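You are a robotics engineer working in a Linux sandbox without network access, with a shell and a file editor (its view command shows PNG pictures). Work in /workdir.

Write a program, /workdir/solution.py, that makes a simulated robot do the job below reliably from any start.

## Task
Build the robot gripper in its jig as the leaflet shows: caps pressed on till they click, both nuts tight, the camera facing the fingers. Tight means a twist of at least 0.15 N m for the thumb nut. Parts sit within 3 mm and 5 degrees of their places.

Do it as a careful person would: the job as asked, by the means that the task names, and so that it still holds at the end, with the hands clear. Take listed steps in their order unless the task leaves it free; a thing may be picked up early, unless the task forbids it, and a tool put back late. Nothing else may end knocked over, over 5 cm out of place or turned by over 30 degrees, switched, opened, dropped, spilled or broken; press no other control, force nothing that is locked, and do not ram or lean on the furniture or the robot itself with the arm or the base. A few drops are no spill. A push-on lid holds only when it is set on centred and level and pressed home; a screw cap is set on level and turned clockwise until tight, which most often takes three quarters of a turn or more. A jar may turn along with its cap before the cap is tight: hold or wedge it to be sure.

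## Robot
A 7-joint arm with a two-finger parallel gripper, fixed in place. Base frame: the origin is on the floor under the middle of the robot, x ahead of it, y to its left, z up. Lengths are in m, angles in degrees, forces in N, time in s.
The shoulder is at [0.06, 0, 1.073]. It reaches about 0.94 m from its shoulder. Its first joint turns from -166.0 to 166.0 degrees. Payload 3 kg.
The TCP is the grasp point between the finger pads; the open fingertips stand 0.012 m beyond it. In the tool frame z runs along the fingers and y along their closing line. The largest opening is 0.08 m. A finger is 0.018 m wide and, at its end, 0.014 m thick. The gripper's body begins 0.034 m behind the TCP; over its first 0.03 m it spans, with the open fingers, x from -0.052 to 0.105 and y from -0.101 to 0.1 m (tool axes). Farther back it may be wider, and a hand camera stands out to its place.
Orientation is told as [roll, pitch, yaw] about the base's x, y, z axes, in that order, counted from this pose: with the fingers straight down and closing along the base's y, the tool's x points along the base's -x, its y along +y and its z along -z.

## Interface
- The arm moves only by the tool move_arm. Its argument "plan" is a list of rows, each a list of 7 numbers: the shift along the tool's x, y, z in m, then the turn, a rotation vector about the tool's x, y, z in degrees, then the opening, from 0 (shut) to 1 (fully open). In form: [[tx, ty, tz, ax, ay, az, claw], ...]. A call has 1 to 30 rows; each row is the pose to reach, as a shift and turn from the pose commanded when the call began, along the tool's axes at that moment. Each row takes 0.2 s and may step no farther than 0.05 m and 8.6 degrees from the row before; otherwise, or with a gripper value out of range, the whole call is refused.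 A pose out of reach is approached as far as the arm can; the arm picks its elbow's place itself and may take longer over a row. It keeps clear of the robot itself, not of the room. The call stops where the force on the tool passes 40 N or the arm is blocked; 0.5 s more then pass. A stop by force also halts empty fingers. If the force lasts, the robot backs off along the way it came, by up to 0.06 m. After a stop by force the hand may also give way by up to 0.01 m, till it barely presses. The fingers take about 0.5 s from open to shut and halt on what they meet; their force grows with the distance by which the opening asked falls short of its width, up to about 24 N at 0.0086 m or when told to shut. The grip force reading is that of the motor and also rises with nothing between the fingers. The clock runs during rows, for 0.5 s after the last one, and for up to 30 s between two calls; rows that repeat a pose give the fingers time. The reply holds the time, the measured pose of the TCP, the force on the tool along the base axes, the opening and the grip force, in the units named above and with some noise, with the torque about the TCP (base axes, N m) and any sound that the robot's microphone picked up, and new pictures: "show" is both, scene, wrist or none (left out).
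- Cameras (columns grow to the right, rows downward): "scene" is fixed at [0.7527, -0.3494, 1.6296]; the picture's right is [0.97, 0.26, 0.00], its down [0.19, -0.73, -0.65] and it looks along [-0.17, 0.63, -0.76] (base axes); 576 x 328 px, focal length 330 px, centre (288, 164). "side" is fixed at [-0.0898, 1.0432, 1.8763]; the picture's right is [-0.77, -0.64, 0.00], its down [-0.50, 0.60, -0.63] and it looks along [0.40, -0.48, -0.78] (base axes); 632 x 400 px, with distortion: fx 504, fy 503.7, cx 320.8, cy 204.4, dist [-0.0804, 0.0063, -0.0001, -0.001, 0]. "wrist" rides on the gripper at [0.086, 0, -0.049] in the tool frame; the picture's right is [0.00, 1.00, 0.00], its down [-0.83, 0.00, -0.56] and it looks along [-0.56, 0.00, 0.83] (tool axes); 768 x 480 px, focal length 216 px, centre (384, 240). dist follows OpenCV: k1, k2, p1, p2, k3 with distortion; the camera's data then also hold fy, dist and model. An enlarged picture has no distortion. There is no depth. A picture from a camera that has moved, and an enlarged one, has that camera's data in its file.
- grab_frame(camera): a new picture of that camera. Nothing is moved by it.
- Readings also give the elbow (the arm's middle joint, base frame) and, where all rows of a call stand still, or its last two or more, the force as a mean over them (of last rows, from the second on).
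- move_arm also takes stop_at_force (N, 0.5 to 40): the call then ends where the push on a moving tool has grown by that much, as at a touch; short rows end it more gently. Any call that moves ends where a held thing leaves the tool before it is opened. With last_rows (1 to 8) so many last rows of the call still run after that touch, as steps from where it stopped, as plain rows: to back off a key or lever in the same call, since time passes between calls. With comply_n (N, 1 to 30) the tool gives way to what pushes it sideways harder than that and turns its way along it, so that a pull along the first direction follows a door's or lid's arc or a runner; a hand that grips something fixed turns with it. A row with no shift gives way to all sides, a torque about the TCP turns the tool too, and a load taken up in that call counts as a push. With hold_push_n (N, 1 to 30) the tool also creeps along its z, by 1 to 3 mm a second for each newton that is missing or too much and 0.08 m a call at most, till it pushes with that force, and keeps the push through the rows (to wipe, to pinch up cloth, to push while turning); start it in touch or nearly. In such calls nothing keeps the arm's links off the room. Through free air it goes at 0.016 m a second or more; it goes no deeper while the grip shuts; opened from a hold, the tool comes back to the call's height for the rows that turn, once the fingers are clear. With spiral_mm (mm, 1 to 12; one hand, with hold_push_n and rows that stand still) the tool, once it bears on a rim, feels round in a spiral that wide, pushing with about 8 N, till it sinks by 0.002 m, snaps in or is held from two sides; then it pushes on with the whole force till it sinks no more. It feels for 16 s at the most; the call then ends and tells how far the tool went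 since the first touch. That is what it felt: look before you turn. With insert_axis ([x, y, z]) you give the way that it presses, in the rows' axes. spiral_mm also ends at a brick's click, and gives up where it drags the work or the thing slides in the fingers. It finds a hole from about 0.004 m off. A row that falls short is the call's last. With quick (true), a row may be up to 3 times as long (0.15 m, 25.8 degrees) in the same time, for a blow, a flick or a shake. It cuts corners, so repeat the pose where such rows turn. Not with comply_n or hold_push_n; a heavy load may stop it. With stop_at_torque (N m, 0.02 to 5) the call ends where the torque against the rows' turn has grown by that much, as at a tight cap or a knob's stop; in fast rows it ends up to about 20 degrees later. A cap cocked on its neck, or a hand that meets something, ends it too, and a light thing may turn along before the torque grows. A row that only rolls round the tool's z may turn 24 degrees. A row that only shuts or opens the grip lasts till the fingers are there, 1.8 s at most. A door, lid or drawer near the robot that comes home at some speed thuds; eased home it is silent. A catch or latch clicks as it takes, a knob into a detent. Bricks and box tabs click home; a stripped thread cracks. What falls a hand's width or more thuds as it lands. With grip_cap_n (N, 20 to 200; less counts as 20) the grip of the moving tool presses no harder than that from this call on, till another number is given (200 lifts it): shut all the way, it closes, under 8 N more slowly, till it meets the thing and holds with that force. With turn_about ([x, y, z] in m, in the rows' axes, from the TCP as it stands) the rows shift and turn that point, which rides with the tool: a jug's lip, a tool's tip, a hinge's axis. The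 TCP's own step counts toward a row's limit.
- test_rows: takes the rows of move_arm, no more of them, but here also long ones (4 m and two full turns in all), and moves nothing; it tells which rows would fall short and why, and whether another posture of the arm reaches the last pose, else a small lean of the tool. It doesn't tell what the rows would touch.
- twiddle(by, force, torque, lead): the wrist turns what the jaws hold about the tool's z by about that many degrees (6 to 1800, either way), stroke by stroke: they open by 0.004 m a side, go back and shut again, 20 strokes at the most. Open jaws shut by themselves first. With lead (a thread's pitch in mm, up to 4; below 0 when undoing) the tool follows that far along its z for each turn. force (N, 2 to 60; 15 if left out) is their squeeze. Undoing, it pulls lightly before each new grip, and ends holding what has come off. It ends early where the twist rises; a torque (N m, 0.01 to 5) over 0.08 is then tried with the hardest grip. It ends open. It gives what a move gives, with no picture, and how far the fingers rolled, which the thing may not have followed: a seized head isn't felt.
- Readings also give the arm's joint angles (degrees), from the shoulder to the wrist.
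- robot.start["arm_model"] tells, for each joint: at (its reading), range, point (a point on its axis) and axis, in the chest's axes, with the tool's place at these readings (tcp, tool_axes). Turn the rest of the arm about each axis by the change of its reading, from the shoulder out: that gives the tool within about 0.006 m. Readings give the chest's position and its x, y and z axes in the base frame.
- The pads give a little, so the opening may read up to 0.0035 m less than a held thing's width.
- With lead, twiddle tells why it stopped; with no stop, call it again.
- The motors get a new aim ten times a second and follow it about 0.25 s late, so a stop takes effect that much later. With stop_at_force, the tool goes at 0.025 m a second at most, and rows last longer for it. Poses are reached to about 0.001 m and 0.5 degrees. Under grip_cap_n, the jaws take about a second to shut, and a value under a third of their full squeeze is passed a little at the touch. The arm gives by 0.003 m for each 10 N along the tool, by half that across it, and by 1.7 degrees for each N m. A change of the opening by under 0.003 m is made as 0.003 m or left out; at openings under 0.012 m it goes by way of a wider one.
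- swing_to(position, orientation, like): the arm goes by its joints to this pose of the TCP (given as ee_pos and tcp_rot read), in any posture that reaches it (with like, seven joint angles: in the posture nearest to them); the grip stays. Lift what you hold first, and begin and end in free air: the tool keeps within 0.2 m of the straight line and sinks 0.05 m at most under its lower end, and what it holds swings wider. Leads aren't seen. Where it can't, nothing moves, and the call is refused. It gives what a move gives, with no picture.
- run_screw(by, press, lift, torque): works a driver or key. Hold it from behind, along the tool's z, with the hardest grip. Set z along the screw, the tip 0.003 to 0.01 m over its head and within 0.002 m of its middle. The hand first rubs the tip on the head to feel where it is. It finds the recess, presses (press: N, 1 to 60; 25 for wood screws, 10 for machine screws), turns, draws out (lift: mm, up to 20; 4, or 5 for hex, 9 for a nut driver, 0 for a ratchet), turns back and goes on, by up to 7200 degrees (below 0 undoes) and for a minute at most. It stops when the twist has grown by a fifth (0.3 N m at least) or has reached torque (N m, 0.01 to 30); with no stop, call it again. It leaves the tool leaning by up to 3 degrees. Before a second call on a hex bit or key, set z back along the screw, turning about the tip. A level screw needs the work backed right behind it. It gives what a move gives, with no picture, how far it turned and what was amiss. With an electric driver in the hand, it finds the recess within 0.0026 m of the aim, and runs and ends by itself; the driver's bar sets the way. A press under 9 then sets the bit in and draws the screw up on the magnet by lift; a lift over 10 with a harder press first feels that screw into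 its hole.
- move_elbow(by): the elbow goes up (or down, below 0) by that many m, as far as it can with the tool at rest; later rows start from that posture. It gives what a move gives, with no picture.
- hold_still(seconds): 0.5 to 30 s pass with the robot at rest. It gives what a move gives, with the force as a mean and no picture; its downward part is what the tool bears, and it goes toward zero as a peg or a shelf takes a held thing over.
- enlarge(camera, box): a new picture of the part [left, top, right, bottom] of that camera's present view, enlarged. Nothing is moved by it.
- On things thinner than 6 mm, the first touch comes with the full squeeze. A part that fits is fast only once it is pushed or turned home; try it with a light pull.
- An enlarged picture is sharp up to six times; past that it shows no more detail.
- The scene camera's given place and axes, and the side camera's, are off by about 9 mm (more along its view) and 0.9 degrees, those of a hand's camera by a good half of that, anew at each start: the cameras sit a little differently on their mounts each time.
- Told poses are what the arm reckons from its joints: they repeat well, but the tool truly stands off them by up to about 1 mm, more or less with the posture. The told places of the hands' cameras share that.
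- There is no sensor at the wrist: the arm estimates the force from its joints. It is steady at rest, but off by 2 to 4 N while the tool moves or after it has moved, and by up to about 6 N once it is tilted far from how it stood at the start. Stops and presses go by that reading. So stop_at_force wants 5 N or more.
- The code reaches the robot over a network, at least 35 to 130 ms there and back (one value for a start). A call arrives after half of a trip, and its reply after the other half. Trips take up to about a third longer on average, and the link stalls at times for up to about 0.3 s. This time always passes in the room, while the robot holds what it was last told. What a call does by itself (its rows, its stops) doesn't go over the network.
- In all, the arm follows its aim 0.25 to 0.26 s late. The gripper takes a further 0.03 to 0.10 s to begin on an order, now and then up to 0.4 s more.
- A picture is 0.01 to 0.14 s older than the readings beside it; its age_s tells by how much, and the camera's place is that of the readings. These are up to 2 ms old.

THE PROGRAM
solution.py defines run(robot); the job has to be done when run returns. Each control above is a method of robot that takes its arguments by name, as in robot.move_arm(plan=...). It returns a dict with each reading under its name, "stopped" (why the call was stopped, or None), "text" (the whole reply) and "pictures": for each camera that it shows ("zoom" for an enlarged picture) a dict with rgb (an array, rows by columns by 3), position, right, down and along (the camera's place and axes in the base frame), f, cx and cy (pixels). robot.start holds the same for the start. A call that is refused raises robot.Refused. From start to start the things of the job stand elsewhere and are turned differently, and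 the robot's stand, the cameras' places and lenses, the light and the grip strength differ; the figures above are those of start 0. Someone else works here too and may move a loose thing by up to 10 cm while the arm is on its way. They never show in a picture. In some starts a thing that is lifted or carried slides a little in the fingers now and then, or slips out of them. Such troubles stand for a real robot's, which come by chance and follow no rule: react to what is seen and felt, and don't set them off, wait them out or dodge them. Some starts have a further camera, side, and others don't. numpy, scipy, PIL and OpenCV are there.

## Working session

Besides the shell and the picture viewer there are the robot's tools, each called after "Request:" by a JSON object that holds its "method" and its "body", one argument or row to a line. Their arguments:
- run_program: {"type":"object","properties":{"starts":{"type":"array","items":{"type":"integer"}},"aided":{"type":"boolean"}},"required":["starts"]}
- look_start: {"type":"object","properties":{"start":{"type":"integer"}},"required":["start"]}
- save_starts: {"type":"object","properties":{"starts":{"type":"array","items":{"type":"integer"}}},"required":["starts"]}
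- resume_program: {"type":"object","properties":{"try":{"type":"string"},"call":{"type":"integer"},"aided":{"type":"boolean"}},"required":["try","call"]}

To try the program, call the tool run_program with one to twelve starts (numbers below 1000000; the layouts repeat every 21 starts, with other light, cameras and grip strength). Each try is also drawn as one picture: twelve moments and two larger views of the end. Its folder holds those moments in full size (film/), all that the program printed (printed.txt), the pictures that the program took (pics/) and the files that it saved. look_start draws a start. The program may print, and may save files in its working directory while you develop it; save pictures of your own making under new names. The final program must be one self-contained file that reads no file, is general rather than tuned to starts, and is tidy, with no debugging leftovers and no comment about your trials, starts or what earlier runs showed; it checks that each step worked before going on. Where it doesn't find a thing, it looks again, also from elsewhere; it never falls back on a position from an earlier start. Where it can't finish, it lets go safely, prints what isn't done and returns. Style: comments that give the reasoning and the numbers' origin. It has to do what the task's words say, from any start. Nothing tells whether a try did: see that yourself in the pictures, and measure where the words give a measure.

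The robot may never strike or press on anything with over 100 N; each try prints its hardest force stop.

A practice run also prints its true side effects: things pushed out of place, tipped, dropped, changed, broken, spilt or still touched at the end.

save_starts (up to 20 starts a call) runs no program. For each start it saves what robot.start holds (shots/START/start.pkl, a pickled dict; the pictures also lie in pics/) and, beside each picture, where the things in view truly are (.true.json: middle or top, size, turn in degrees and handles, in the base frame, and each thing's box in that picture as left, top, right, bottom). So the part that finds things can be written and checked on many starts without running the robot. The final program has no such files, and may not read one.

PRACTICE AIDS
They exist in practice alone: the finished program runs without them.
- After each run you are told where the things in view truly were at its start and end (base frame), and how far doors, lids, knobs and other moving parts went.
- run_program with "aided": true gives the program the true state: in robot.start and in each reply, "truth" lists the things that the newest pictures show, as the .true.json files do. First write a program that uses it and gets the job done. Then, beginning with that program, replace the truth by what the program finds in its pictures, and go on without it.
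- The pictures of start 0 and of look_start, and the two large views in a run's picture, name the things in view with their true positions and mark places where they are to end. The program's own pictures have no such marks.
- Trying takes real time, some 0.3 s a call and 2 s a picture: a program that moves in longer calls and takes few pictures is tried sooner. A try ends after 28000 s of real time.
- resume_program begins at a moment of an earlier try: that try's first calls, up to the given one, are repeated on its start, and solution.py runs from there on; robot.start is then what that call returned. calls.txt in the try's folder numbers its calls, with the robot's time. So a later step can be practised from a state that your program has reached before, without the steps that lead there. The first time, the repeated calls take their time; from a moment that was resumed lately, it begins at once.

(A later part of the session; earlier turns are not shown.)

Request:
{"method": "run_program", "body": {
  "starts": [1,2,5,6,7,8,9,10,11,12,13,14]
}}

```text
start 1: the program ran to its end; ended at 1372 s after 513 calls; force stops 0; side effects: none; picture: runs/030_start1/film.png
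truly, at the start (base frame, m): gripper frame middle [0.33, 0.564, 0.764], turned -63.0 degrees; servo middle [0.184, 0.618, 0.76], turned 10.0 degrees; pinion middle [0.272, 0.456, 0.744], turned 32.0 degrees; gear link middle [0.061, 0.776, 0.748], turned 165.0 degrees; guide link middle [0.406, 0.736, 0.748], turned -79.0 degrees; finger middle [0.251, 0.805, 0.743], turned -58.0 degrees; finger pad middle [0.582, 0.567, 0.745], turned -1.0 degrees; gear link middle [0.565, 0.146, 0.748], turned -27.0 degrees; guide link middle [0.378, 0.342, 0.748], turned 168.0 degrees; finger middle [0.593, 0.394, 0.743], turned -76.0 degrees; finger pad middle [0.729, 0.353, 0.745], turned 107.0 degrees; cover middle [0.7, 0.225, 0.745], turned 36.0 degrees; wrist camera middle [0.215, 0.515, 0.753], turned 175.0 degrees; pin cap middle [0.784, 0.12, 0.741], turned 69.0 degrees; pin cap middle [0.624, 0.313, 0.741], turned 144.0 degrees; pin cap middle [0.7, 0.404, 0.741], turned -80.0 degrees
truly, at the end (base frame, m): gripper frame middle [0.429, 0.443, 0.796], turned -45.0 degrees; servo middle [0.427, 0.429, 0.774], turned -45.0 degrees; pinion middle [0.434, 0.422, 0.798], turned 45.0 degrees; gear link middle [0.431, 0.49, 0.802], turned 86.0 degrees; guide link middle [0.461, 0.514, 0.802], turned 86.0 degrees; finger middle [0.473, 0.549, 0.807], turned -43.0 degrees; finger pad middle [0.55, 0.526, 0.812], turned -46.0 degrees; gear link middle [0.476, 0.445, 0.802], turned 6.0 degrees; guide link middle [0.501, 0.475, 0.802], turned 6.0 degrees; finger middle [0.535, 0.488, 0.807], turned -46.0 degrees; finger pad middle [0.511, 0.564, 0.812], turned 137.0 degrees; cover middle [0.444, 0.457, 0.819], turned -45.0 degrees; wrist camera middle [0.457, 0.47, 0.835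], turned -46.0 degrees; pin cap middle [0.463, 0.542, 0.815], turned 105.0 degrees; pin cap middle [0.51, 0.449, 0.815], turned 153.0 degrees; pin cap middle [0.528, 0.478, 0.815], turned -65.0 degrees
The gripper is built.
built 19 calls 513 real 2184 s cpu 82

start 2: the program ran to its end; ended at 1471 s after 566 calls; force stops 0; side effects: none; picture: runs/030_start2/film.png
truly, at the start (base frame, m): gripper frame middle [0.282, 0.495, 0.764], turned -32.0 degrees; servo middle [0.454, 0.65, 0.76], turned -64.0 degrees; pinion middle [0.153, 0.697, 0.744], turned 136.0 degrees; gear link middle [0.55, 0.597, 0.748], turned -18.0 degrees; guide link middle [0.657, 0.491, 0.748], turned -83.0 degrees; finger middle [0.35, 0.638, 0.743], turned -159.0 degrees; finger pad middle [0.483, 0.236, 0.745], turned 164.0 degrees; gear link middle [0.536, 0.17, 0.748], turned 141.0 degrees; guide link middle [0.833, 0.099, 0.748], turned -56.0 degrees; finger middle [0.72, 0.232, 0.743], turned 79.0 degrees; finger pad middle [0.552, 0.358, 0.745], turned 142.0 degrees; cover middle [0.691, 0.044, 0.745], turned -135.0 degrees; wrist camera middle [0.145, 0.527, 0.753], turned -42.0 degrees; pin cap middle [0.786, 0.039, 0.741], turned -70.0 degrees; pin cap middle [0.838, 0.276, 0.741], turned 138.0 degrees; pin cap middle [0.527, 0.264, 0.741], turned -132.0 degrees
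truly, at the end (base frame, m): gripper frame middle [0.464, 0.407, 0.796], turned -45.0 degrees; servo middle [0.462, 0.393, 0.774], turned -44.0 degrees; pinion middle [0.469, 0.386, 0.798], turned -44.0 degrees; gear link middle [0.466, 0.454, 0.802], turned 85.0 degrees; guide link middle [0.536, 0.44, 0.802], turned 4.0 degrees; finger middle [0.509, 0.514, 0.807], turned -43.0 degrees; finger pad middle [0.547, 0.528, 0.812], turned 137.0 degrees; gear link middle [0.511, 0.41, 0.802], turned 5.0 degrees; guide link middle [0.496, 0.479, 0.802], turned 85.0 degrees; finger middle [0.57, 0.452, 0.807], turned -45.0 degrees; finger pad middle [0.583, 0.491, 0.812], turned -45.0 degrees; cover middle [0.479, 0.422, 0.819], turned -45.0 degrees; wrist camera middle [0.492, 0.435, 0.835], turned -45.0 degrees; pin cap middle [0.499, 0.506, 0.815], turned -25.0 degrees; pin cap middle [0.469, 0.488, 0.815], turned 173.0 degrees; pin cap middle [0.545, 0.412, 0.815], turned -118.0 degrees
The gripper is built.
built 19 calls 566 real 2543 s cpu 72

start 5: the program ran to its end; ended at 1678 s after 661 calls; force stops 0; side effects: none; picture: runs/030_start5/film.png
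truly, at the start (base frame, m): gripper frame middle [0.366, 0.465, 0.764], turned -47.0 degrees; servo middle [0.411, 0.3, 0.76], turned -169.0 degrees; pinion middle [0.322, 0.327, 0.744], turned -22.0 degrees; gear link middle [0.253, 0.532, 0.748], turned 171.0 degrees; guide link middle [0.57, 0.545, 0.748], turned 176.0 degrees; finger middle [0.485, 0.616, 0.743], turned -150.0 degrees; finger pad middle [0.795, 0.152, 0.745], turned -170.0 degrees; gear link middle [0.803, 0.231, 0.748], turned -58.0 degrees; guide link middle [0.802, -0.059, 0.748], turned -59.0 degrees; finger middle [0.654, 0.302, 0.743], turned -69.0 degrees; finger pad middle [0.71, 0.133, 0.745], turned -159.0 degrees; cover middle [0.933, 0.082, 0.745], turned -132.0 degrees; wrist camera middle [0.401, 0.674, 0.753], turned 60.0 degrees; pin cap middle [0.787, 0.091, 0.741], turned 45.0 degrees; pin cap middle [0.582, 0.099, 0.741], turned 123.0 degrees; pin cap middle [0.782, 0.02, 0.741], turned 60.0 degrees
truly, at the end (base frame, m): gripper frame middle [0.535, 0.337, 0.796], turned -45.0 degrees; servo middle [0.533, 0.323, 0.774], turned -45.0 degrees; pinion middle [0.539, 0.316, 0.798], turned -135.0 degrees; gear link middle [0.537, 0.383, 0.802], turned 85.0 degrees; guide link middle [0.607, 0.369, 0.802], turned 5.0 degrees; finger middle [0.58, 0.443, 0.807], turned -44.0 degrees; finger pad middle [0.618, 0.457, 0.812], turned 136.0 degrees; gear link middle [0.582, 0.339, 0.802], turned 5.0 degrees; guide link middle [0.567, 0.408, 0.802], turned 85.0 degrees; finger middle [0.641, 0.381, 0.807], turned -47.0 degrees; finger pad middle [0.656, 0.42, 0.812], turned -47.0 degrees; cover middle [0.549, 0.351, 0.819], turned -45.0 degrees; wrist camera middle [0.562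, 0.364, 0.835], turned -45.0 degrees; pin cap middle [0.54, 0.417, 0.815], turned 78.0 degrees; pin cap middle [0.615, 0.342, 0.815], turned 147.0 degrees; pin cap middle [0.57, 0.436, 0.815], turned 106.0 degrees
The gripper is built.
built 19 calls 661 real 2529 s cpu 79

start 6: the program ran to its end; ended at 1157 s after 416 calls; force stops 0; side effects: none; picture: runs/030_start6/film.png
truly, at the start (base frame, m): gripper frame middle [0.307, 0.746, 0.764], turned -45.0 degrees; servo middle [0.18, 0.629, 0.76], turned -56.0 degrees; pinion middle [0.202, 0.525, 0.744], turned 49.0 degrees; gear link middle [0.104, 0.693, 0.748], turned 123.0 degrees; guide link middle [0.415, 0.599, 0.748], turned -26.0 degrees; finger middle [0.295, 0.554, 0.743], turned 133.0 degrees; finger pad middle [0.614, 0.403, 0.745], turned 14.0 degrees; gear link middle [0.481, 0.176, 0.748], turned -75.0 degrees; guide link middle [0.621, 0.507, 0.748], turned -81.0 degrees; finger middle [0.538, 0.301, 0.743], turned -5.0 degrees; finger pad middle [0.672, 0.033, 0.745], turned 109.0 degrees; cover middle [0.749, 0.186, 0.745], turned 142.0 degrees; wrist camera middle [0.49, 0.675, 0.753], turned -37.0 degrees; pin cap middle [0.73, 0.329, 0.741], turned 16.0 degrees; pin cap middle [0.709, 0.467, 0.741], turned -136.0 degrees; pin cap middle [0.612, 0.139, 0.741], turned -118.0 degrees
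truly, at the end (base frame, m): gripper frame middle [0.429, 0.443, 0.796], turned -45.0 degrees; servo middle [0.427, 0.429, 0.774], turned -45.0 degrees; pinion middle [0.433, 0.422, 0.798], turned -45.0 degrees; gear link middle [0.431, 0.49, 0.802], turned 85.0 degrees; guide link middle [0.501, 0.475, 0.802], turned 5.0 degrees; finger middle [0.473, 0.549, 0.807], turned -44.0 degrees; finger pad middle [0.549, 0.526, 0.812], turned -46.0 degrees; gear link middle [0.476, 0.445, 0.802], turned 6.0 degrees; guide link middle [0.461, 0.514, 0.802], turned 86.0 degrees; finger middle [0.535, 0.488, 0.807], turned -46.0 degrees; finger pad middle [0.512, 0.564, 0.812], turned 136.0 degrees; cover middle [0.443, 0.457, 0.819], turned -46.0 degrees; wrist camera middle [0.457, 0.47, 0.835], turned -46.0 degrees; pin cap middle [0.434, 0.523, 0.815], turned 41.0 degrees; pin cap middle [0.528, 0.478, 0.815], turned 179.0 degrees; pin cap middle [0.463, 0.542, 0.815], turned -81.0 degrees
The gripper is built.
built 19 calls 416 real 1990 s cpu 52

start 7: the program ran to its end; ended at 1265 s after 454 calls; force stops 0; side effects: none; picture: runs/030_start7/film.png
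truly, at the start (base frame, m): gripper frame middle [0.144, 0.564, 0.764], turned -151.0 degrees; servo middle [0.036, 0.628, 0.76], turned -113.0 degrees; pinion middle [0.029, 0.703, 0.744], turned 48.0 degrees; gear link middle [-0.015, 0.764, 0.748], turned -163.0 degrees; guide link middle [0.357, 0.657, 0.748], turned 125.0 degrees; finger middle [0.23, 0.804, 0.743], turned -166.0 degrees; finger pad middle [0.49, 0.565, 0.745], turned -153.0 degrees; gear link middle [0.433, 0.29, 0.748], turned -100.0 degrees; guide link middle [0.263, 0.496, 0.748], turned -107.0 degrees; finger middle [0.635, 0.404, 0.743], turned -22.0 degrees; finger pad middle [0.486, 0.226, 0.745], turned -80.0 degrees; cover middle [0.587, 0.253, 0.745], turned 136.0 degrees; wrist camera middle [0.186, 0.691, 0.753], turned 152.0 degrees; pin cap middle [0.702, 0.293, 0.741], turned -3.0 degrees; pin cap middle [0.629, 0.119, 0.741], turned 116.0 degrees; pin cap middle [0.264, 0.333, 0.741], turned 150.0 degrees
truly, at the end (base frame, m): gripper frame middle [0.358, 0.443, 0.796], turned -45.0 degrees; servo middle [0.356, 0.429, 0.774], turned -45.0 degrees; pinion middle [0.363, 0.422, 0.798], turned -45.0 degrees; gear link middle [0.36, 0.49, 0.802], turned 85.0 degrees; guide link middle [0.391, 0.514, 0.802], turned 86.0 degrees; finger middle [0.403, 0.549, 0.807], turned -45.0 degrees; finger pad middle [0.479, 0.526, 0.812], turned -46.0 degrees; gear link middle [0.405, 0.445, 0.802], turned 5.0 degrees; guide link middle [0.43, 0.475, 0.802], turned 5.0 degrees; finger middle [0.464, 0.488, 0.807], turned -46.0 degrees; finger pad middle [0.442, 0.563, 0.812], turned 135.0 degrees; cover middle [0.373, 0.457, 0.819], turned -45.0 degrees; wrist camera middle [0.386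, 0.47, 0.835], turned -45.0 degrees; pin cap middle [0.457, 0.478, 0.815], turned 31.0 degrees; pin cap middle [0.393, 0.542, 0.815], turned 151.0 degrees; pin cap middle [0.439, 0.448, 0.815], turned 136.0 degrees
The gripper is built.
built 19 calls 454 real 2153 s cpu 66

start 8: the program ran to its end; ended at 552 s after 229 calls; force stops 0; side effects: none; picture: runs/030_start8/film.png
truly, at the start (base frame, m): gripper frame middle [0.592, 0.105, 0.764], turned 134.0 degrees; servo middle [0.441, 0.213, 0.76], turned -119.0 degrees; pinion middle [0.45, -0.057, 0.744], turned 134.0 degrees; gear link middle [0.681, 0.345, 0.748], turned 99.0 degrees; guide link middle [0.748, -0.135, 0.748], turned 97.0 degrees; finger middle [0.531, 0.311, 0.743], turned 177.0 degrees; finger pad middle [0.429, -0.224, 0.745], turned 80.0 degrees; gear link middle [0.494, -0.332, 0.748], turned 47.0 degrees; guide link middle [0.539, -0.208, 0.748], turned -1.0 degrees; finger middle [0.709, -0.213, 0.743], turned 101.0 degrees; finger pad middle [0.614, -0.229, 0.745], turned -83.0 degrees; cover middle [0.618, -0.391, 0.745], turned -90.0 degrees; wrist camera middle [0.643, 0.239, 0.753], turned 115.0 degrees; pin cap middle [0.748, -0.367, 0.741], turned 87.0 degrees; pin cap middle [0.463, -0.105, 0.741], turned -131.0 degrees; pin cap middle [0.679, -0.309, 0.741], turned -58.0 degrees
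truly, at the end (base frame, m): gripper frame middle [0.56, -0.046, 0.796], turned -130.0 degrees; servo middle [0.441, 0.213, 0.76], turned -119.0 degrees; pinion middle [0.45, -0.057, 0.744], turned 134.0 degrees; gear link middle [0.681, 0.345, 0.748], turned 99.0 degrees; guide link middle [0.737, 0.089, 0.748], turned -80.0 degrees; finger middle [0.531, 0.311, 0.743], turned 177.0 degrees; finger pad middle [0.429, -0.224, 0.745], turned 80.0 degrees; gear link middle [0.494, -0.332, 0.748], turned 47.0 degrees; guide link middle [0.539, -0.208, 0.748], turned -1.0 degrees; finger middle [0.709, -0.213, 0.743], turned 101.0 degrees; finger pad middle [0.614, -0.229, 0.745], turned -83.0 degrees; cover middle [0.618, -0.391, 0.745], turned -90.0 degrees; wrist camera middle [0.643, 0.239, 0.753], turned 115.0 degrees; pin cap middle [0.748, -0.367, 0.741], turned 87.0 degrees; pin cap middle [0.463, -0.105, 0.741], turned -131.0 degrees; pin cap middle [0.679, -0.309, 0.741], turned -58.0 degrees
Stopped: no frame can be got hold of
Not done: frame, servo, pinion, right gear link, left gear link, right guide link, left guide link, right finger, left finger, cap of the right gear link, cap of the right guide link, cap of the left gear link, cap of the left guide link, right pad, left pad, cover, right nut, left nut, camera
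built 0 calls 229 real 603 s cpu 74

start 9: the program ran to its end; ended at 1491 s after 668 calls; force stops 0; side effects: none; picture: runs/030_start9/film.png
truly, at the start (base frame, m): gripper frame middle [0.365, 0.305, 0.764], turned -23.0 degrees; servo middle [0.461, 0.471, 0.76], turned 118.0 degrees; pinion middle [0.297, 0.546, 0.744], turned -138.0 degrees; gear link middle [0.243, 0.373, 0.748], turned -77.0 degrees; guide link middle [0.276, 0.64, 0.748], turned 59.0 degrees; finger middle [0.073, 0.455, 0.743], turned -72.0 degrees; finger pad middle [0.748, -0.185, 0.745], turned -73.0 degrees; gear link middle [0.517, -0.001, 0.748], turned -2.0 degrees; guide link middle [0.599, -0.106, 0.748], turned 111.0 degrees; finger middle [0.723, 0.132, 0.743], turned 99.0 degrees; finger pad middle [0.881, -0.072, 0.745], turned -155.0 degrees; cover middle [0.76, -0.037, 0.745], turned 139.0 degrees; wrist camera middle [0.48, 0.542, 0.753], turned 163.0 degrees; pin cap middle [0.699, 0.271, 0.741], turned 166.0 degrees; pin cap middle [0.828, -0.202, 0.741], turned 161.0 degrees; pin cap middle [0.862, 0.047, 0.741], turned 105.0 degrees
truly, at the end (base frame, m): gripper frame middle [0.5, 0.16, 0.796], turned -45.0 degrees; servo middle [0.498, 0.146, 0.774], turned -45.0 degrees; pinion middle [0.505, 0.139, 0.798], turned 135.0 degrees; gear link middle [0.502, 0.207, 0.802], turned 85.0 degrees; guide link middle [0.532, 0.232, 0.802], turned 85.0 degrees; finger middle [0.545, 0.265, 0.807], turned -46.0 degrees; finger pad middle [0.705, 0.11, 0.743], turned 19.0 degrees; gear link middle [0.547, 0.163, 0.802], turned 5.0 degrees; guide link middle [0.572, 0.193, 0.802], turned 5.0 degrees; finger middle [0.606, 0.206,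 0.807], turned -46.0 degrees; finger pad middle [0.62, 0.244, 0.812], turned -46.0 degrees; cover middle [0.76, -0.037, 0.745], turned 139.0 degrees; wrist camera middle [0.48, 0.542, 0.753], turned 163.0 degrees; pin cap middle [0.581, 0.166, 0.815], turned 160.0 degrees; pin cap middle [0.535, 0.259, 0.815], turned -155.0 degrees; pin cap middle [0.599, 0.195, 0.815], turned 109.0 degrees
Stopped: the left pad couldn't be fitted
Not done: left pad, cover, right nut, left nut, camera
built 14 calls 668 real 1784 s cpu 119

start 10: the program ran to its end; ended at 1131 s after 397 calls; force stops 0; side effects: none; picture: runs/030_start10/film.png
truly, at the start (base frame, m): gripper frame middle [0.358, 0.593, 0.764], turned 156.0 degrees; servo middle [0.301, 0.413, 0.76], turned 35.0 degrees; pinion middle [0.227, 0.663, 0.744], turned -97.0 degrees; gear link middle [0.24, 0.782, 0.748], turned 163.0 degrees; guide link middle [0.217, 0.504, 0.748], turned 2.0 degrees; finger middle [0.02, 0.733, 0.743], turned 178.0 degrees; finger pad middle [0.45, 0.229, 0.745], turned -130.0 degrees; gear link middle [0.411, 0.301, 0.748], turned -28.0 degrees; guide link middle [0.775, 0.306, 0.748], turned -108.0 degrees; finger middle [0.631, 0.376, 0.743], turned 171.0 degrees; finger pad middle [0.663, 0.47, 0.745], turned -29.0 degrees; cover middle [0.699, 0.042, 0.745], turned -97.0 degrees; wrist camera middle [0.314, 0.735, 0.753], turned 125.0 degrees; pin cap middle [0.57, 0.242, 0.741], turned 160.0 degrees; pin cap middle [0.512, 0.383, 0.741], turned 94.0 degrees; pin cap middle [0.552, 0.205, 0.741], turned -176.0 degrees
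truly, at the end (base frame, m): gripper frame middle [0.429, 0.443, 0.796], turned -45.0 degrees; servo middle [0.427, 0.429, 0.774], turned -44.0 degrees; pinion middle [0.434, 0.422, 0.798], turned 136.0 degrees; gear link middle [0.431, 0.49, 0.802], turned 85.0 degrees; guide link middle [0.5, 0.476, 0.802], turned 5.0 degrees; finger middle [0.474, 0.549, 0.807], turned -44.0 degrees; finger pad middle [0.512, 0.563, 0.812], turned 136.0 degrees; gear link middle [0.476, 0.445, 0.802], turned 6.0 degrees; guide link middle [0.461, 0.514, 0.802], turned 85.0 degrees; finger middle [0.535, 0.488, 0.807], turned -45.0 degrees; finger pad middle [0.548, 0.527, 0.812], turned -45.0 degrees; cover middle [0.443, 0.457, 0.819], turned -45.0 degrees; wrist camera middle [0.456, 0.47, 0.835], turned -45.0 degrees; pin cap middle [0.528, 0.478, 0.815], turned 174.0 degrees; pin cap middle [0.509, 0.449, 0.815], turned 29.0 degrees; pin cap middle [0.434, 0.523, 0.815], turned -141.0 degrees
The gripper is built.
built 19 calls 397 real 2018 s cpu 58

start 11: the program ran to its end; ended at 1361 s after 515 calls; force stops 0; side effects: none; picture: runs/030_start11/film.png
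truly, at the start (base frame, m): gripper frame middle [0.343, 0.561, 0.764], turned -32.0 degrees; servo middle [0.27, 0.447, 0.76], turned -99.0 degrees; pinion middle [0.377, 0.713, 0.744], turned -78.0 degrees; gear link middle [0.319, 0.777, 0.748], turned 162.0 degrees; guide link middle [0.494, 0.621, 0.748], turned -176.0 degrees; finger middle [0.149, 0.771, 0.743], turned -95.0 degrees; finger pad middle [0.81, 0.315, 0.745], turned 71.0 degrees; gear link middle [0.613, 0.212, 0.748], turned -146.0 degrees; guide link middle [0.659, 0.459, 0.748], turned -122.0 degrees; finger middle [0.86, 0.121, 0.743], turned -53.0 degrees; finger pad middle [0.722, 0.131, 0.745], turned -179.0 degrees; cover middle [0.71, 0.361, 0.745], turned 58.0 degrees; wrist camera middle [0.098, 0.623, 0.753], turned 96.0 degrees; pin cap middle [0.785, 0.211, 0.741], turned -154.0 degrees; pin cap middle [0.536, 0.175, 0.741], turned 28.0 degrees; pin cap middle [0.826, 0.188, 0.741], turned 117.0 degrees
truly, at the end (base frame, m): gripper frame middle [0.464, 0.407, 0.796], turned -45.0 degrees; servo middle [0.462, 0.393, 0.774], turned -45.0 degrees; pinion middle [0.469, 0.386, 0.798], turned -135.0 degrees; gear link middle [0.467, 0.454, 0.802], turned 85.0 degrees; guide link middle [0.497, 0.479, 0.802], turned 85.0 degrees; finger middle [0.51, 0.513, 0.807], turned -44.0 degrees; finger pad middle [0.584, 0.491, 0.812], turned -46.0 degrees; gear link middle [0.511, 0.41, 0.802], turned 6.0 degrees; guide link middle [0.536, 0.44, 0.802], turned 6.0 degrees; finger middle [0.57, 0.453, 0.807], turned -46.0 degrees; finger pad middle [0.548, 0.528, 0.812], turned 136.0 degrees; cover middle [0.478, 0.421, 0.819], turned -45.0 degrees; wrist camera middle [0.491,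 0.434, 0.835], turned -46.0 degrees; pin cap middle [0.563, 0.443, 0.815], turned -129.0 degrees; pin cap middle [0.545, 0.413, 0.815], turned 53.0 degrees; pin cap middle [0.499, 0.506, 0.815], turned 152.0 degrees
The gripper is built.
built 19 calls 515 real 2186 s cpu 65

start 12: the program ran to its end; ended at 1292 s after 461 calls; force stops 0; side effects: none; picture: runs/030_start12/film.png
truly, at the start (base frame, m): gripper frame middle [0.326, 0.679, 0.764], turned 45.0 degrees; servo middle [0.218, 0.568, 0.76], turned 175.0 degrees; pinion middle [0.37, 0.421, 0.744], turned 122.0 degrees; gear link middle [0.19, 0.797, 0.748], turned 71.0 degrees; guide link middle [0.38, 0.535, 0.748], turned 54.0 degrees; finger middle [0.506, 0.681, 0.743], turned -99.0 degrees; finger pad middle [0.646, 0.393, 0.745], turned -100.0 degrees; gear link middle [0.601, 0.213, 0.748], turned -59.0 degrees; guide link middle [0.416, 0.343, 0.748], turned 126.0 degrees; finger middle [0.7, 0.448, 0.743], turned -113.0 degrees; finger pad middle [0.519, 0.257, 0.745], turned -169.0 degrees; cover middle [0.775, 0.223, 0.745], turned 141.0 degrees; wrist camera middle [0.379, 0.747, 0.753], turned -115.0 degrees; pin cap middle [0.631, 0.599, 0.741], turned 34.0 degrees; pin cap middle [0.651, 0.335, 0.741], turned -84.0 degrees; pin cap middle [0.456, 0.29, 0.741], turned 59.0 degrees
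truly, at the end (base frame, m): gripper frame middle [0.5, 0.443, 0.796], turned -45.0 degrees; servo middle [0.497, 0.429, 0.774], turned -45.0 degrees; pinion middle [0.505, 0.422, 0.798], turned 136.0 degrees; gear link middle [0.502, 0.49, 0.802], turned 85.0 degrees; guide link middle [0.571, 0.475, 0.802], turned 5.0 degrees; finger middle [0.545, 0.549, 0.807], turned -44.0 degrees; finger pad middle [0.62, 0.526, 0.812], turned -46.0 degrees; gear link middle [0.547, 0.445, 0.802], turned 5.0 degrees; guide link middle [0.532, 0.514, 0.802], turned 85.0 degrees; finger middle [0.606, 0.488, 0.807], turned -46.0 degrees; finger pad middle [0.583, 0.564, 0.812], turned 136.0 degrees; cover middle [0.514, 0.457, 0.819], turned -45.0 degrees; wrist camera middle [0.527, 0.471, 0.835], turned -44.0 degrees; pin cap middle [0.505, 0.523, 0.815], turned 10.0 degrees; pin cap middle [0.58, 0.448, 0.815], turned -69.0 degrees; pin cap middle [0.534, 0.542, 0.815], turned 65.0 degrees
The gripper is built.
built 19 calls 461 real 2125 s cpu 66

start 13: the program ran to its end; ended at 1202 s after 438 calls; force stops 0; side effects: none; picture: runs/030_start13/film.png
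truly, at the start (base frame, m): gripper frame middle [0.314, 0.548, 0.764], turned 162.0 degrees; servo middle [0.187, 0.628, 0.76], turned 144.0 degrees; pinion middle [0.296, 0.801, 0.744], turned -59.0 degrees; gear link middle [0.118, 0.601, 0.748], turned -76.0 degrees; guide link middle [0.536, 0.652, 0.748], turned 109.0 degrees; finger middle [0.209, 0.822, 0.743], turned -45.0 degrees; finger pad middle [0.656, 0.125, 0.745], turned 9.0 degrees; gear link middle [0.629, 0.391, 0.748], turned 119.0 degrees; guide link middle [0.505, 0.312, 0.748], turned 122.0 degrees; finger middle [0.385, 0.312, 0.743], turned 46.0 degrees; finger pad middle [0.71, 0.266, 0.745], turned 61.0 degrees; cover middle [0.769, 0.179, 0.745], turned -117.0 degrees; wrist camera middle [0.017, 0.702, 0.753], turned -132.0 degrees; pin cap middle [0.66, 0.449, 0.741], turned 162.0 degrees; pin cap middle [0.538, 0.211, 0.741], turned 4.0 degrees; pin cap middle [0.562, 0.18, 0.741], turned -24.0 degrees
truly, at the end (base frame, m): gripper frame middle [0.429, 0.443, 0.796], turned -45.0 degrees; servo middle [0.427, 0.429, 0.774], turned -45.0 degrees; pinion middle [0.434, 0.422, 0.798], turned 137.0 degrees; gear link middle [0.431, 0.49, 0.802], turned 85.0 degrees; guide link middle [0.501, 0.476, 0.802], turned 6.0 degrees; finger middle [0.474, 0.549, 0.807], turned -44.0 degrees; finger pad middle [0.513, 0.563, 0.812], turned 136.0 degrees; gear link middle [0.476, 0.445, 0.802], turned 5.0 degrees; guide link middle [0.461, 0.515, 0.802], turned 85.0 degrees; finger middle [0.535, 0.488, 0.807], turned -46.0 degrees; finger pad middle [0.549, 0.527, 0.812], turned -46.0 degrees; cover middle [0.443, 0.457, 0.819], turned -45.0 degrees; wrist camera middle [0.456, 0.47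, 0.835], turned -46.0 degrees; pin cap middle [0.509, 0.449, 0.815], turned 176.0 degrees; pin cap middle [0.434, 0.523, 0.815], turned 9.0 degrees; pin cap middle [0.464, 0.542, 0.815], turned 1.0 degrees
The gripper is built.
built 19 calls 438 real 2077 s cpu 58

start 14: the program ran to its end; ended at 1007 s after 408 calls; force stops 0; side effects: none; picture: runs/030_start14/film.png
truly, at the start (base frame, m): gripper frame middle [0.236, 0.43, 0.764], turned -55.0 degrees; servo middle [0.268, 0.613, 0.76], turned -76.0 degrees; pinion middle [0.201, 0.556, 0.744], turned -17.0 degrees; gear link middle [0.284, 0.765, 0.748], turned 120.0 degrees; guide link middle [0.494, 0.559, 0.748], turned 154.0 degrees; finger middle [0.355, 0.654, 0.743], turned -92.0 degrees; finger pad middle [0.717, -0.097, 0.745], turned 165.0 degrees; gear link middle [0.568, 0.242, 0.748], turned 116.0 degrees; guide link middle [0.332, 0.326, 0.748], turned 133.0 degrees; finger middle [0.406, 0.483, 0.743], turned -17.0 degrees; finger pad middle [0.554, 0.064, 0.745], turned 155.0 degrees; cover middle [0.685, 0.134, 0.745], turned -25.0 degrees; wrist camera middle [0.333, 0.531, 0.753], turned 106.0 degrees; pin cap middle [0.817, -0.005, 0.741], turned 165.0 degrees; pin cap middle [0.675, 0.325, 0.741], turned -176.0 degrees; pin cap middle [0.721, 0.278, 0.741], turned -1.0 degrees
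truly, at the end (base frame, m): gripper frame middle [0.464, 0.337, 0.796], turned -45.0 degrees; servo middle [0.462, 0.323, 0.774], turned -45.0 degrees; pinion middle [0.468, 0.316, 0.798], turned -45.0 degrees; gear link middle [0.466, 0.384, 0.802], turned 85.0 degrees; guide link middle [0.497, 0.409, 0.802], turned 86.0 degrees; finger middle [0.509, 0.443, 0.807], turned -43.0 degrees; finger pad middle [0.547, 0.458, 0.812], turned 137.0 degrees; gear link middle [0.511, 0.339, 0.802], turned 5.0 degrees; guide link middle [0.536, 0.369, 0.802], turned 5.0 degrees; finger middle [0.569, 0.382, 0.807], turned -44.0 degrees; finger pad middle [0.583, 0.42, 0.812], turned -46.0 degrees; cover middle [0.478, 0.351, 0.819], turned -45.0 degrees; wrist camera middle [0.333, 0.531, 0.753], turned 106.0 degrees; pin cap middle [0.499, 0.436, 0.815], turned -149.0 degrees; pin cap middle [0.545, 0.342, 0.815], turned -172.0 degrees; pin cap middle [0.563, 0.371, 0.815], turned 29.0 degrees
Stopped: no nut can be got hold of
Not done: left nut, camera
built 17 calls 408 real 1563 s cpu 61
```

```bash
cd /workdir && ls runs | tail -15 && cat lg.sh && W=200 ./lg.sh 030_start14 | grep -aE '\] [<>] ' | grep -avE 'look_at_held|measure|< refit|close_on' | tail -60
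```

```text
027_start8
028_start5
029_start5
030_start1
030_start10
030_start11
030_start12
030_start13
030_start14
030_start2
030_start5
030_start6
030_start7
030_start8
030_start9
#!/bin/bash
# lg.sh run [from call] [to call]
awk -v a=${2:-0} -v b=${3:-99999} '{n=substr($1,2)+0; if(substr($1,1,1)!="[" || (n>=a && n<=b)) print}' runs/$1*/log.txt | grep -vE 'look f=|< review|SAVED' | sed -E 's/ J \[[^]]*\]//; s/\{.stop_at_force.: ([0-9.]+)\}/sf\1/; s/ cpu [0-9.]+//; s/ +/ /g; s/move_arm/mv/; s/the force on the tool changed by as much as was asked/force/' | cut -c1-${W:-170}
[299 856] < confirm pad 0.74 [ 480.2 -147.7 -0. -148.8 0. ] -> pad 1.00 [ 481.7 -148.7 0.3 -149.7 0. ]
[303 861] < pick pad 0.74 [ 480.2 -147.7 -0. -148.8 0. ] -> True
[303 861] > insert left pad
[310 882] < lower left pad [ -32.9 125.5 65.4 -177.7 0.1] 2.93 False -> False
[316 898] < lower left pad [ -33.1 125.9 65.2 -177.7 0. ] 2.88 True -> True
[316 898] > centre [ -29.8 125.1 65.2 -179.9 0. ]
[317 902] < centre [ -29.8 125.1 65.2 -179.9 0. ] -> None
[320 909] < insert left pad -> True
[321 910] > inspect pad [-22.6 126.7 75.2] .
[327 924] < find_pose pad -> (0.75, [ -33.5 125.9 65.6 -177.2 0.5])
[327 924] < inspect pad [-22.6 126.7 75.2] . -> pad 1.00 [ -33.5 125.9 65.6 -177.2 0.5]
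[327 924] < check left pad -> True
[327 924] < do left pad -> None
[327 924] > do cover
[327 924] < next_part cover -> cover 0.67 [300.2 -5.7 0. 20.5 0. ]
[327 924] > pick cover 0.67 [300.2 -5.7 0. 20.5 0. ]
[330 933] < confirm cover 0.67 [300.2 -5.7 0. 20.5 0. ] -> cover 1.00 [300.6 -6.9 -0.9 20.4 0. ]
[334 939] < pick cover 0.67 [300.2 -5.7 0. 20.5 0. ] -> True
[334 939] > insert cover
[340 962] < lower cover [ 0.3 -0.5 73.2 0.3 0.1] 0.00 False -> True
[343 966] < insert cover -> True
[344 967] < check cover -> True
[344 967] < do cover -> None
[344 967] > do right nut
[344 967] < next_part right nut -> nut 0.45 [ 145. -104.7 0. 45.2 0. ]
[344 967] > pick nut 0.45 [ 145. -104.7 0. 45.2 0. ]
[346 971] < confirm nut 0.45 [ 145. -104.7 0. 45.2 0. ] -> nut 1.00 [ 145.5 -104.6 -0.4 45.2 0. ]
[350 977] < pick nut 0.45 [ 145. -104.7 0. 45.2 0. ] -> True
[350 977] > insert right nut
[351 979] < insert LOST
[351 979] > recover
[352 982] > search nut [150. -40.3 71.6]
[354 985] > inspect nut [ 99.3 -53.8 8. ]
[362 1001] < find_pose nut -> (0.76, [ 99.6 -53.6 -4.6 46.9 0.6])
[362 1001] < inspect nut [ 99.3 -53.8 8. ] -> nut 1.00 [ 99.6 -53.6 -4.6 46.9 0.6]
[362 1001] < search nut [150. -40.3 71.6] -> nut 1.00 [ 99.6 -53.6 -4.6 46.9 0.6]
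[362 1001] < recover -> nut 1.00 [ 99.6 -53.6 -4.6 46.9 0.6]
[362 1002] < drag_plan nut -> None
[362 1003] < next_part right nut -> nut 0.43 [ 387.7 -107. 0. 45.2 0. ]
[362 1003] > pick nut 0.43 [ 387.7 -107. 0. 45.2 0. ]
[365 1010] < confirm nut 0.43 [ 387.7 -107. 0. 45.2 0. ] -> nut 1.00 [ 388.4 -106.8 -1.2 45.2 0. ]
[369 1016] < pick nut 0.43 [ 387.7 -107. 0. 45.2 0. ] -> True
[369 1016] > insert right nut
[375 1034] < lower right nut [ 43.1 -22. 78.9 80.3 0.1] 5.40 False -> True
[375 1034] > tighten [ 43.1 -22. 78.9 80.3 0.1] 31.60
[384 1511] < tighten [ 43.1 -22. 78.9 80.3 0.1] 31.60 -> None
[385 1513] < insert right nut -> True
[386 1515] < check right nut -> True
[386 1515] < do right nut -> None
[386 1515] > do left nut
[386 1516] < drag_plan nut -> None
[386 1516] < drag_plan nut -> None
[386 1516] > search nut
[399 1540] > inspect nut [ 98.2 -53.5 8. ]
[407 1557] < find_pose nut -> (0.73, [ 99.5 -53.3 -4.5 44. 0.4])
[407 1557] < inspect nut [ 98.2 -53.5 8. ] -> nut 1.00 [ 99.5 -53.3 -4.5 44. 0.4]
[407 1557] < search nut -> nut 1.00 [ 99.5 -53.3 -4.5 44. 0.4]
[407 1558] < drag_plan nut -> None
[407 1558] > withdraw
[408 1563] < withdraw -> None
```

```bash
cd /workdir && cat src/80_job.py
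```

```text
# ---------------------------------------------------------------- handling the parts

class Lost(Exception):
    """The part has left the jaws."""


class Hand:
    """Takes up loose parts, carries them and sets them down, and knows how they sit in the jaws."""

    def __init__(self, robot):
        self.arm = Arm(robot)
        self.bench = Bench(self.arm)
        self.kind = self.grasp = self.held = None        # what is in the jaws, by which grasp, its pose in the tool
        self.doubt, self._suited = 0.0, {}

    def suited(self, kind):
        """The grasps that suit the next seat for a part of this kind."""
        step = next(step for step in STEPS if step.kind is kind and step not in self.bench.built)
        if step not in self._suited:
            then = self.bench.things(least=np.inf, steps=STEPS[:STEPS.index(step)])
            self._suited[step] = suited_grasps(Relief(self.bench.jig, then), step)
        return self._suited[step]

    def choose(self, part, things=None):
        """A grasp that also suits the seat if there is one, else any that gets the part up; None if none does."""
        relief, kind = Relief(self.bench.jig, things or self.bench.things(part)), part.kind
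        options = self.suited(kind) if not things and tilt_of(part.T) < 25 else []
        return (best_grasp(relief, kind, part.T, options, self.doubt)
                or best_grasp(relief, kind, part.T, grasps(kind, tuple(part.T[2, :3].round(2))), self.doubt))

    def first_for(self, part):
        """The part to lay hands on in order to get at this one: itself, or one in the way. None if nothing helps."""
        bench = self.bench
        if self.choose(part):
            return part
        grasp, in_the_way = self.choose(part, bench.things(least=np.inf)), []
        if grasp:
            hand = hand_points(grasp.hold.width, grasp.opening, 2.5)
            in_the_way = [other for other in bench.loose if other is not part
                          and Relief(bench.jig, [(other.kind.shape, other.T)]).rise(part.T @ grasp.tool, hand) > 0]
        return (next((other for other in in_the_way if self.choose(other)), None)
                or next((other for other in [part] + in_the_way
                         if drag_plan(bench.jig, bench.things(other), other.kind, other.T)), None))

    def drag(self, part):
        """Draws a part that is too far off or too hemmed in to be grasped along the table, with a push of some 5 N."""
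        arm, bench, kind, spot = self.arm, self.bench, part.kind, middle_of(part)
        tool, shift = drag_plan(bench.jig, bench.things(part), kind, part.T)
        bench.travel(shifted(tool, z=60), 50)
        seen = bench.confirm(part)
        if seen and np.linalg.norm(middle_of(seen) - spot) < 5 and bench.travel(shifted(tool, z=10), 0):
            tool = shifted(tool, *(middle_of(seen) - spot)[:2])
            arm.feel(shifted(tool, z=6), 2, TOUCH)
            arm.feel(shifted(tool, z=-3), 1, TOUCH)
            start = shifted(arm.T, z=-1.5 if arm.stopped else 0)
            arm.follow([start] + between(start, shifted(start, *shift), 4), stop_at_force=15)
            spot = spot + (arm.T - start)[:3, 3]
            arm.feel(shifted(arm.T, z=15), 3, 15)
            bench.forget(seen)
        elif seen:
            return
        bench.search(kind, spot)

    def pick(self, part):
        """True once the part is in the jaws. It is looked at from above, and again when they stand round it."""
        arm, bench, kind, spot = self.arm, self.bench, part.kind, middle_of(part)
        grasp = self.choose(part)
        if not grasp:
            self.drag(part)
            return False
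        bench.travel(part.T @ grasp.tool @ pose(z=-75), grasp.opening)
        part = bench.confirm(part)
        for _ in range(3):
            grasp = part and self.choose(part)
            if not grasp:
                break
            target, corners = part.T @ grasp.tool, apply(part.T, kind.shape.corners)
            back = part.T[:3, :3] @ grasp.back * (corners[:, 2].max() - target[2, 3] + TIP + 5)
            if not bench.travel(shifted(target, *back), grasp.opening):
                return False
            arm.feel(target, 3, TOUCH)
            part = bench.refit(part, arm.look(np.r_[corners, around(target[:3, 3], 16)]), [part.T])
            if part and self.close_on(part, grasp):
                return True
        if not part:
            bench.search(kind, spot)
        return False

    def close_on(self, part, grasp):
        """Shuts the jaws if they stand within 2 mm and 2.5 degrees of the grasp. True if they then hold its width."""
        arm, seen = self.arm, inv(self.arm.T) @ part.T
        off = apply(seen, grasp.hold.middle) - apply(inv(grasp.tool), grasp.hold.middle)
        if np.abs(off).max() > 2 or (seen @ grasp.tool)[1, 1] < math.cos(math.radians(2.5)):
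            return False
        arm.grip(0)
        if abs(arm.width - grasp.hold.width + 0.5) > 3:
            arm.grip(grasp.opening)
            return False
        self.bench.forget(part)
        self.kind, self.grasp, self.held = part.kind, grasp, shifted(inv(grasp.tool), off[0], 0, off[2])
        return True

    def still_held(self):
        if self.arm.width < self.grasp.hold.width - 6 or "left the tool" in self.arm.stopped:
            raise Lost

    def recover(self):
        """Looks for a part that has slipped out: it lies near where the hand has stopped."""
        arm, kind, spot = self.arm, self.kind, apply(self.arm.T @ self.held, self.kind.middle)
        self.kind = None
        arm.go(shifted(arm.T, z=80), 10)
        return self.bench.search(kind, spot) or self.bench.search(kind)

    def carry(self, T):
        """Takes the held part to the pose T. False if the arm didn't get there."""
        arm, goal = self.arm, T @ inv(self.held)
        arrived = self.bench.travel(goal, load=apply(self.held, self.kind.body))
        self.still_held()
        if arrived and arm.T[2, 3] > goal[2, 3] + 2:
            arm.feel(goal, 4, TOUCH)
            self.still_held()
        return arrived

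    def look_at_held(self, *more):
        """Finds the part's pose in the jaws anew, for it may have slid or tipped. The picture, if it shows the part."""
        kind, view = self.kind, inv(self.arm.mount)
        picture = self.arm.look(np.concatenate([apply(self.arm.T @ self.held, kind.shape.corners), *more]))
        pivot = apply(self.held, self.grasp.hold.middle)
        sights = [(picture, kind.shape, lambda x: view @ about(pivot, twist(x)) @ self.held, picture.blockers([]))]
        fit = Fit(sights, [0.5, 0.3, 0.4, 0.7, 1.0, 1.5 * bool(kind.period)])
        starts = [fit.x]
        if fit.support < 0.8:
            starts += [(x, 0, z, 0, tip, 0) for x in (-4, 0, 4) for z in (0, 3, 6, 9) for tip in range(-24, 25, 6)]
        slid = max((Fit(sights, [4, 0.4, 5, 1.5, 15, 2 * bool(kind.period)], start=start) for start in starts),
                   key=lambda fit: fit.count)
        if slid.count > 1.03 * fit.count or np.abs(fit.x[[0, 2, 4]] / (0.8, 0.8, 1.5)).max() > 1:
            fit = slid
        if fit.support < 0.5:
            return None
        self.held = about(pivot, twist(fit.x)) @ self.held
        return picture

    def put_down(self):
        """Sets the held part on a free spot, turned so that it can be taken anew by a grasp that suits its seat."""
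        arm, bench, kind = self.arm, self.bench, self.kind
        for _ in range(3):
            held = self.held
            plan = resting_place(bench.jig, bench.things(steps=STEPS), kind, inv(held), self.grasp.hold.width,
                                 apply(arm.T @ held, kind.middle), self.suited(kind))
            if plan is None:
                raise GiveUp(f"there is no room to set down the {kind.name}")
            T, opening, drop = plan
            if self.carry(shifted(T, z=16)):
                self.look_at_held()
                change = untwist(about(-np.asarray(self.grasp.hold.middle), inv(held) @ self.held))
                if np.abs(change[:3]).max() < 2 and np.abs(change[3:]).max() < 5:
                    break
        arm.feel(shifted(T, z=drop or -1.0) @ inv(self.held), 1.5, TOUCH)
        self.still_held()
        self.let_go(opening)
        if tilt_of(T) < 3:
            bench.place(kind, T)
        else:
            bench.search(kind, apply(T, kind.middle))

    def let_go(self, opening):
        arm = self.arm
        top = apply(arm.T @ self.held, self.kind.shape.corners)[:, 2].max()
        arm.grip(min(opening, self.grasp.opening))
        arm.feel(shifted(arm.T, z=top + TIP + 8 - arm.T[2, 3]), 4, 15)
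        self.kind = None
```

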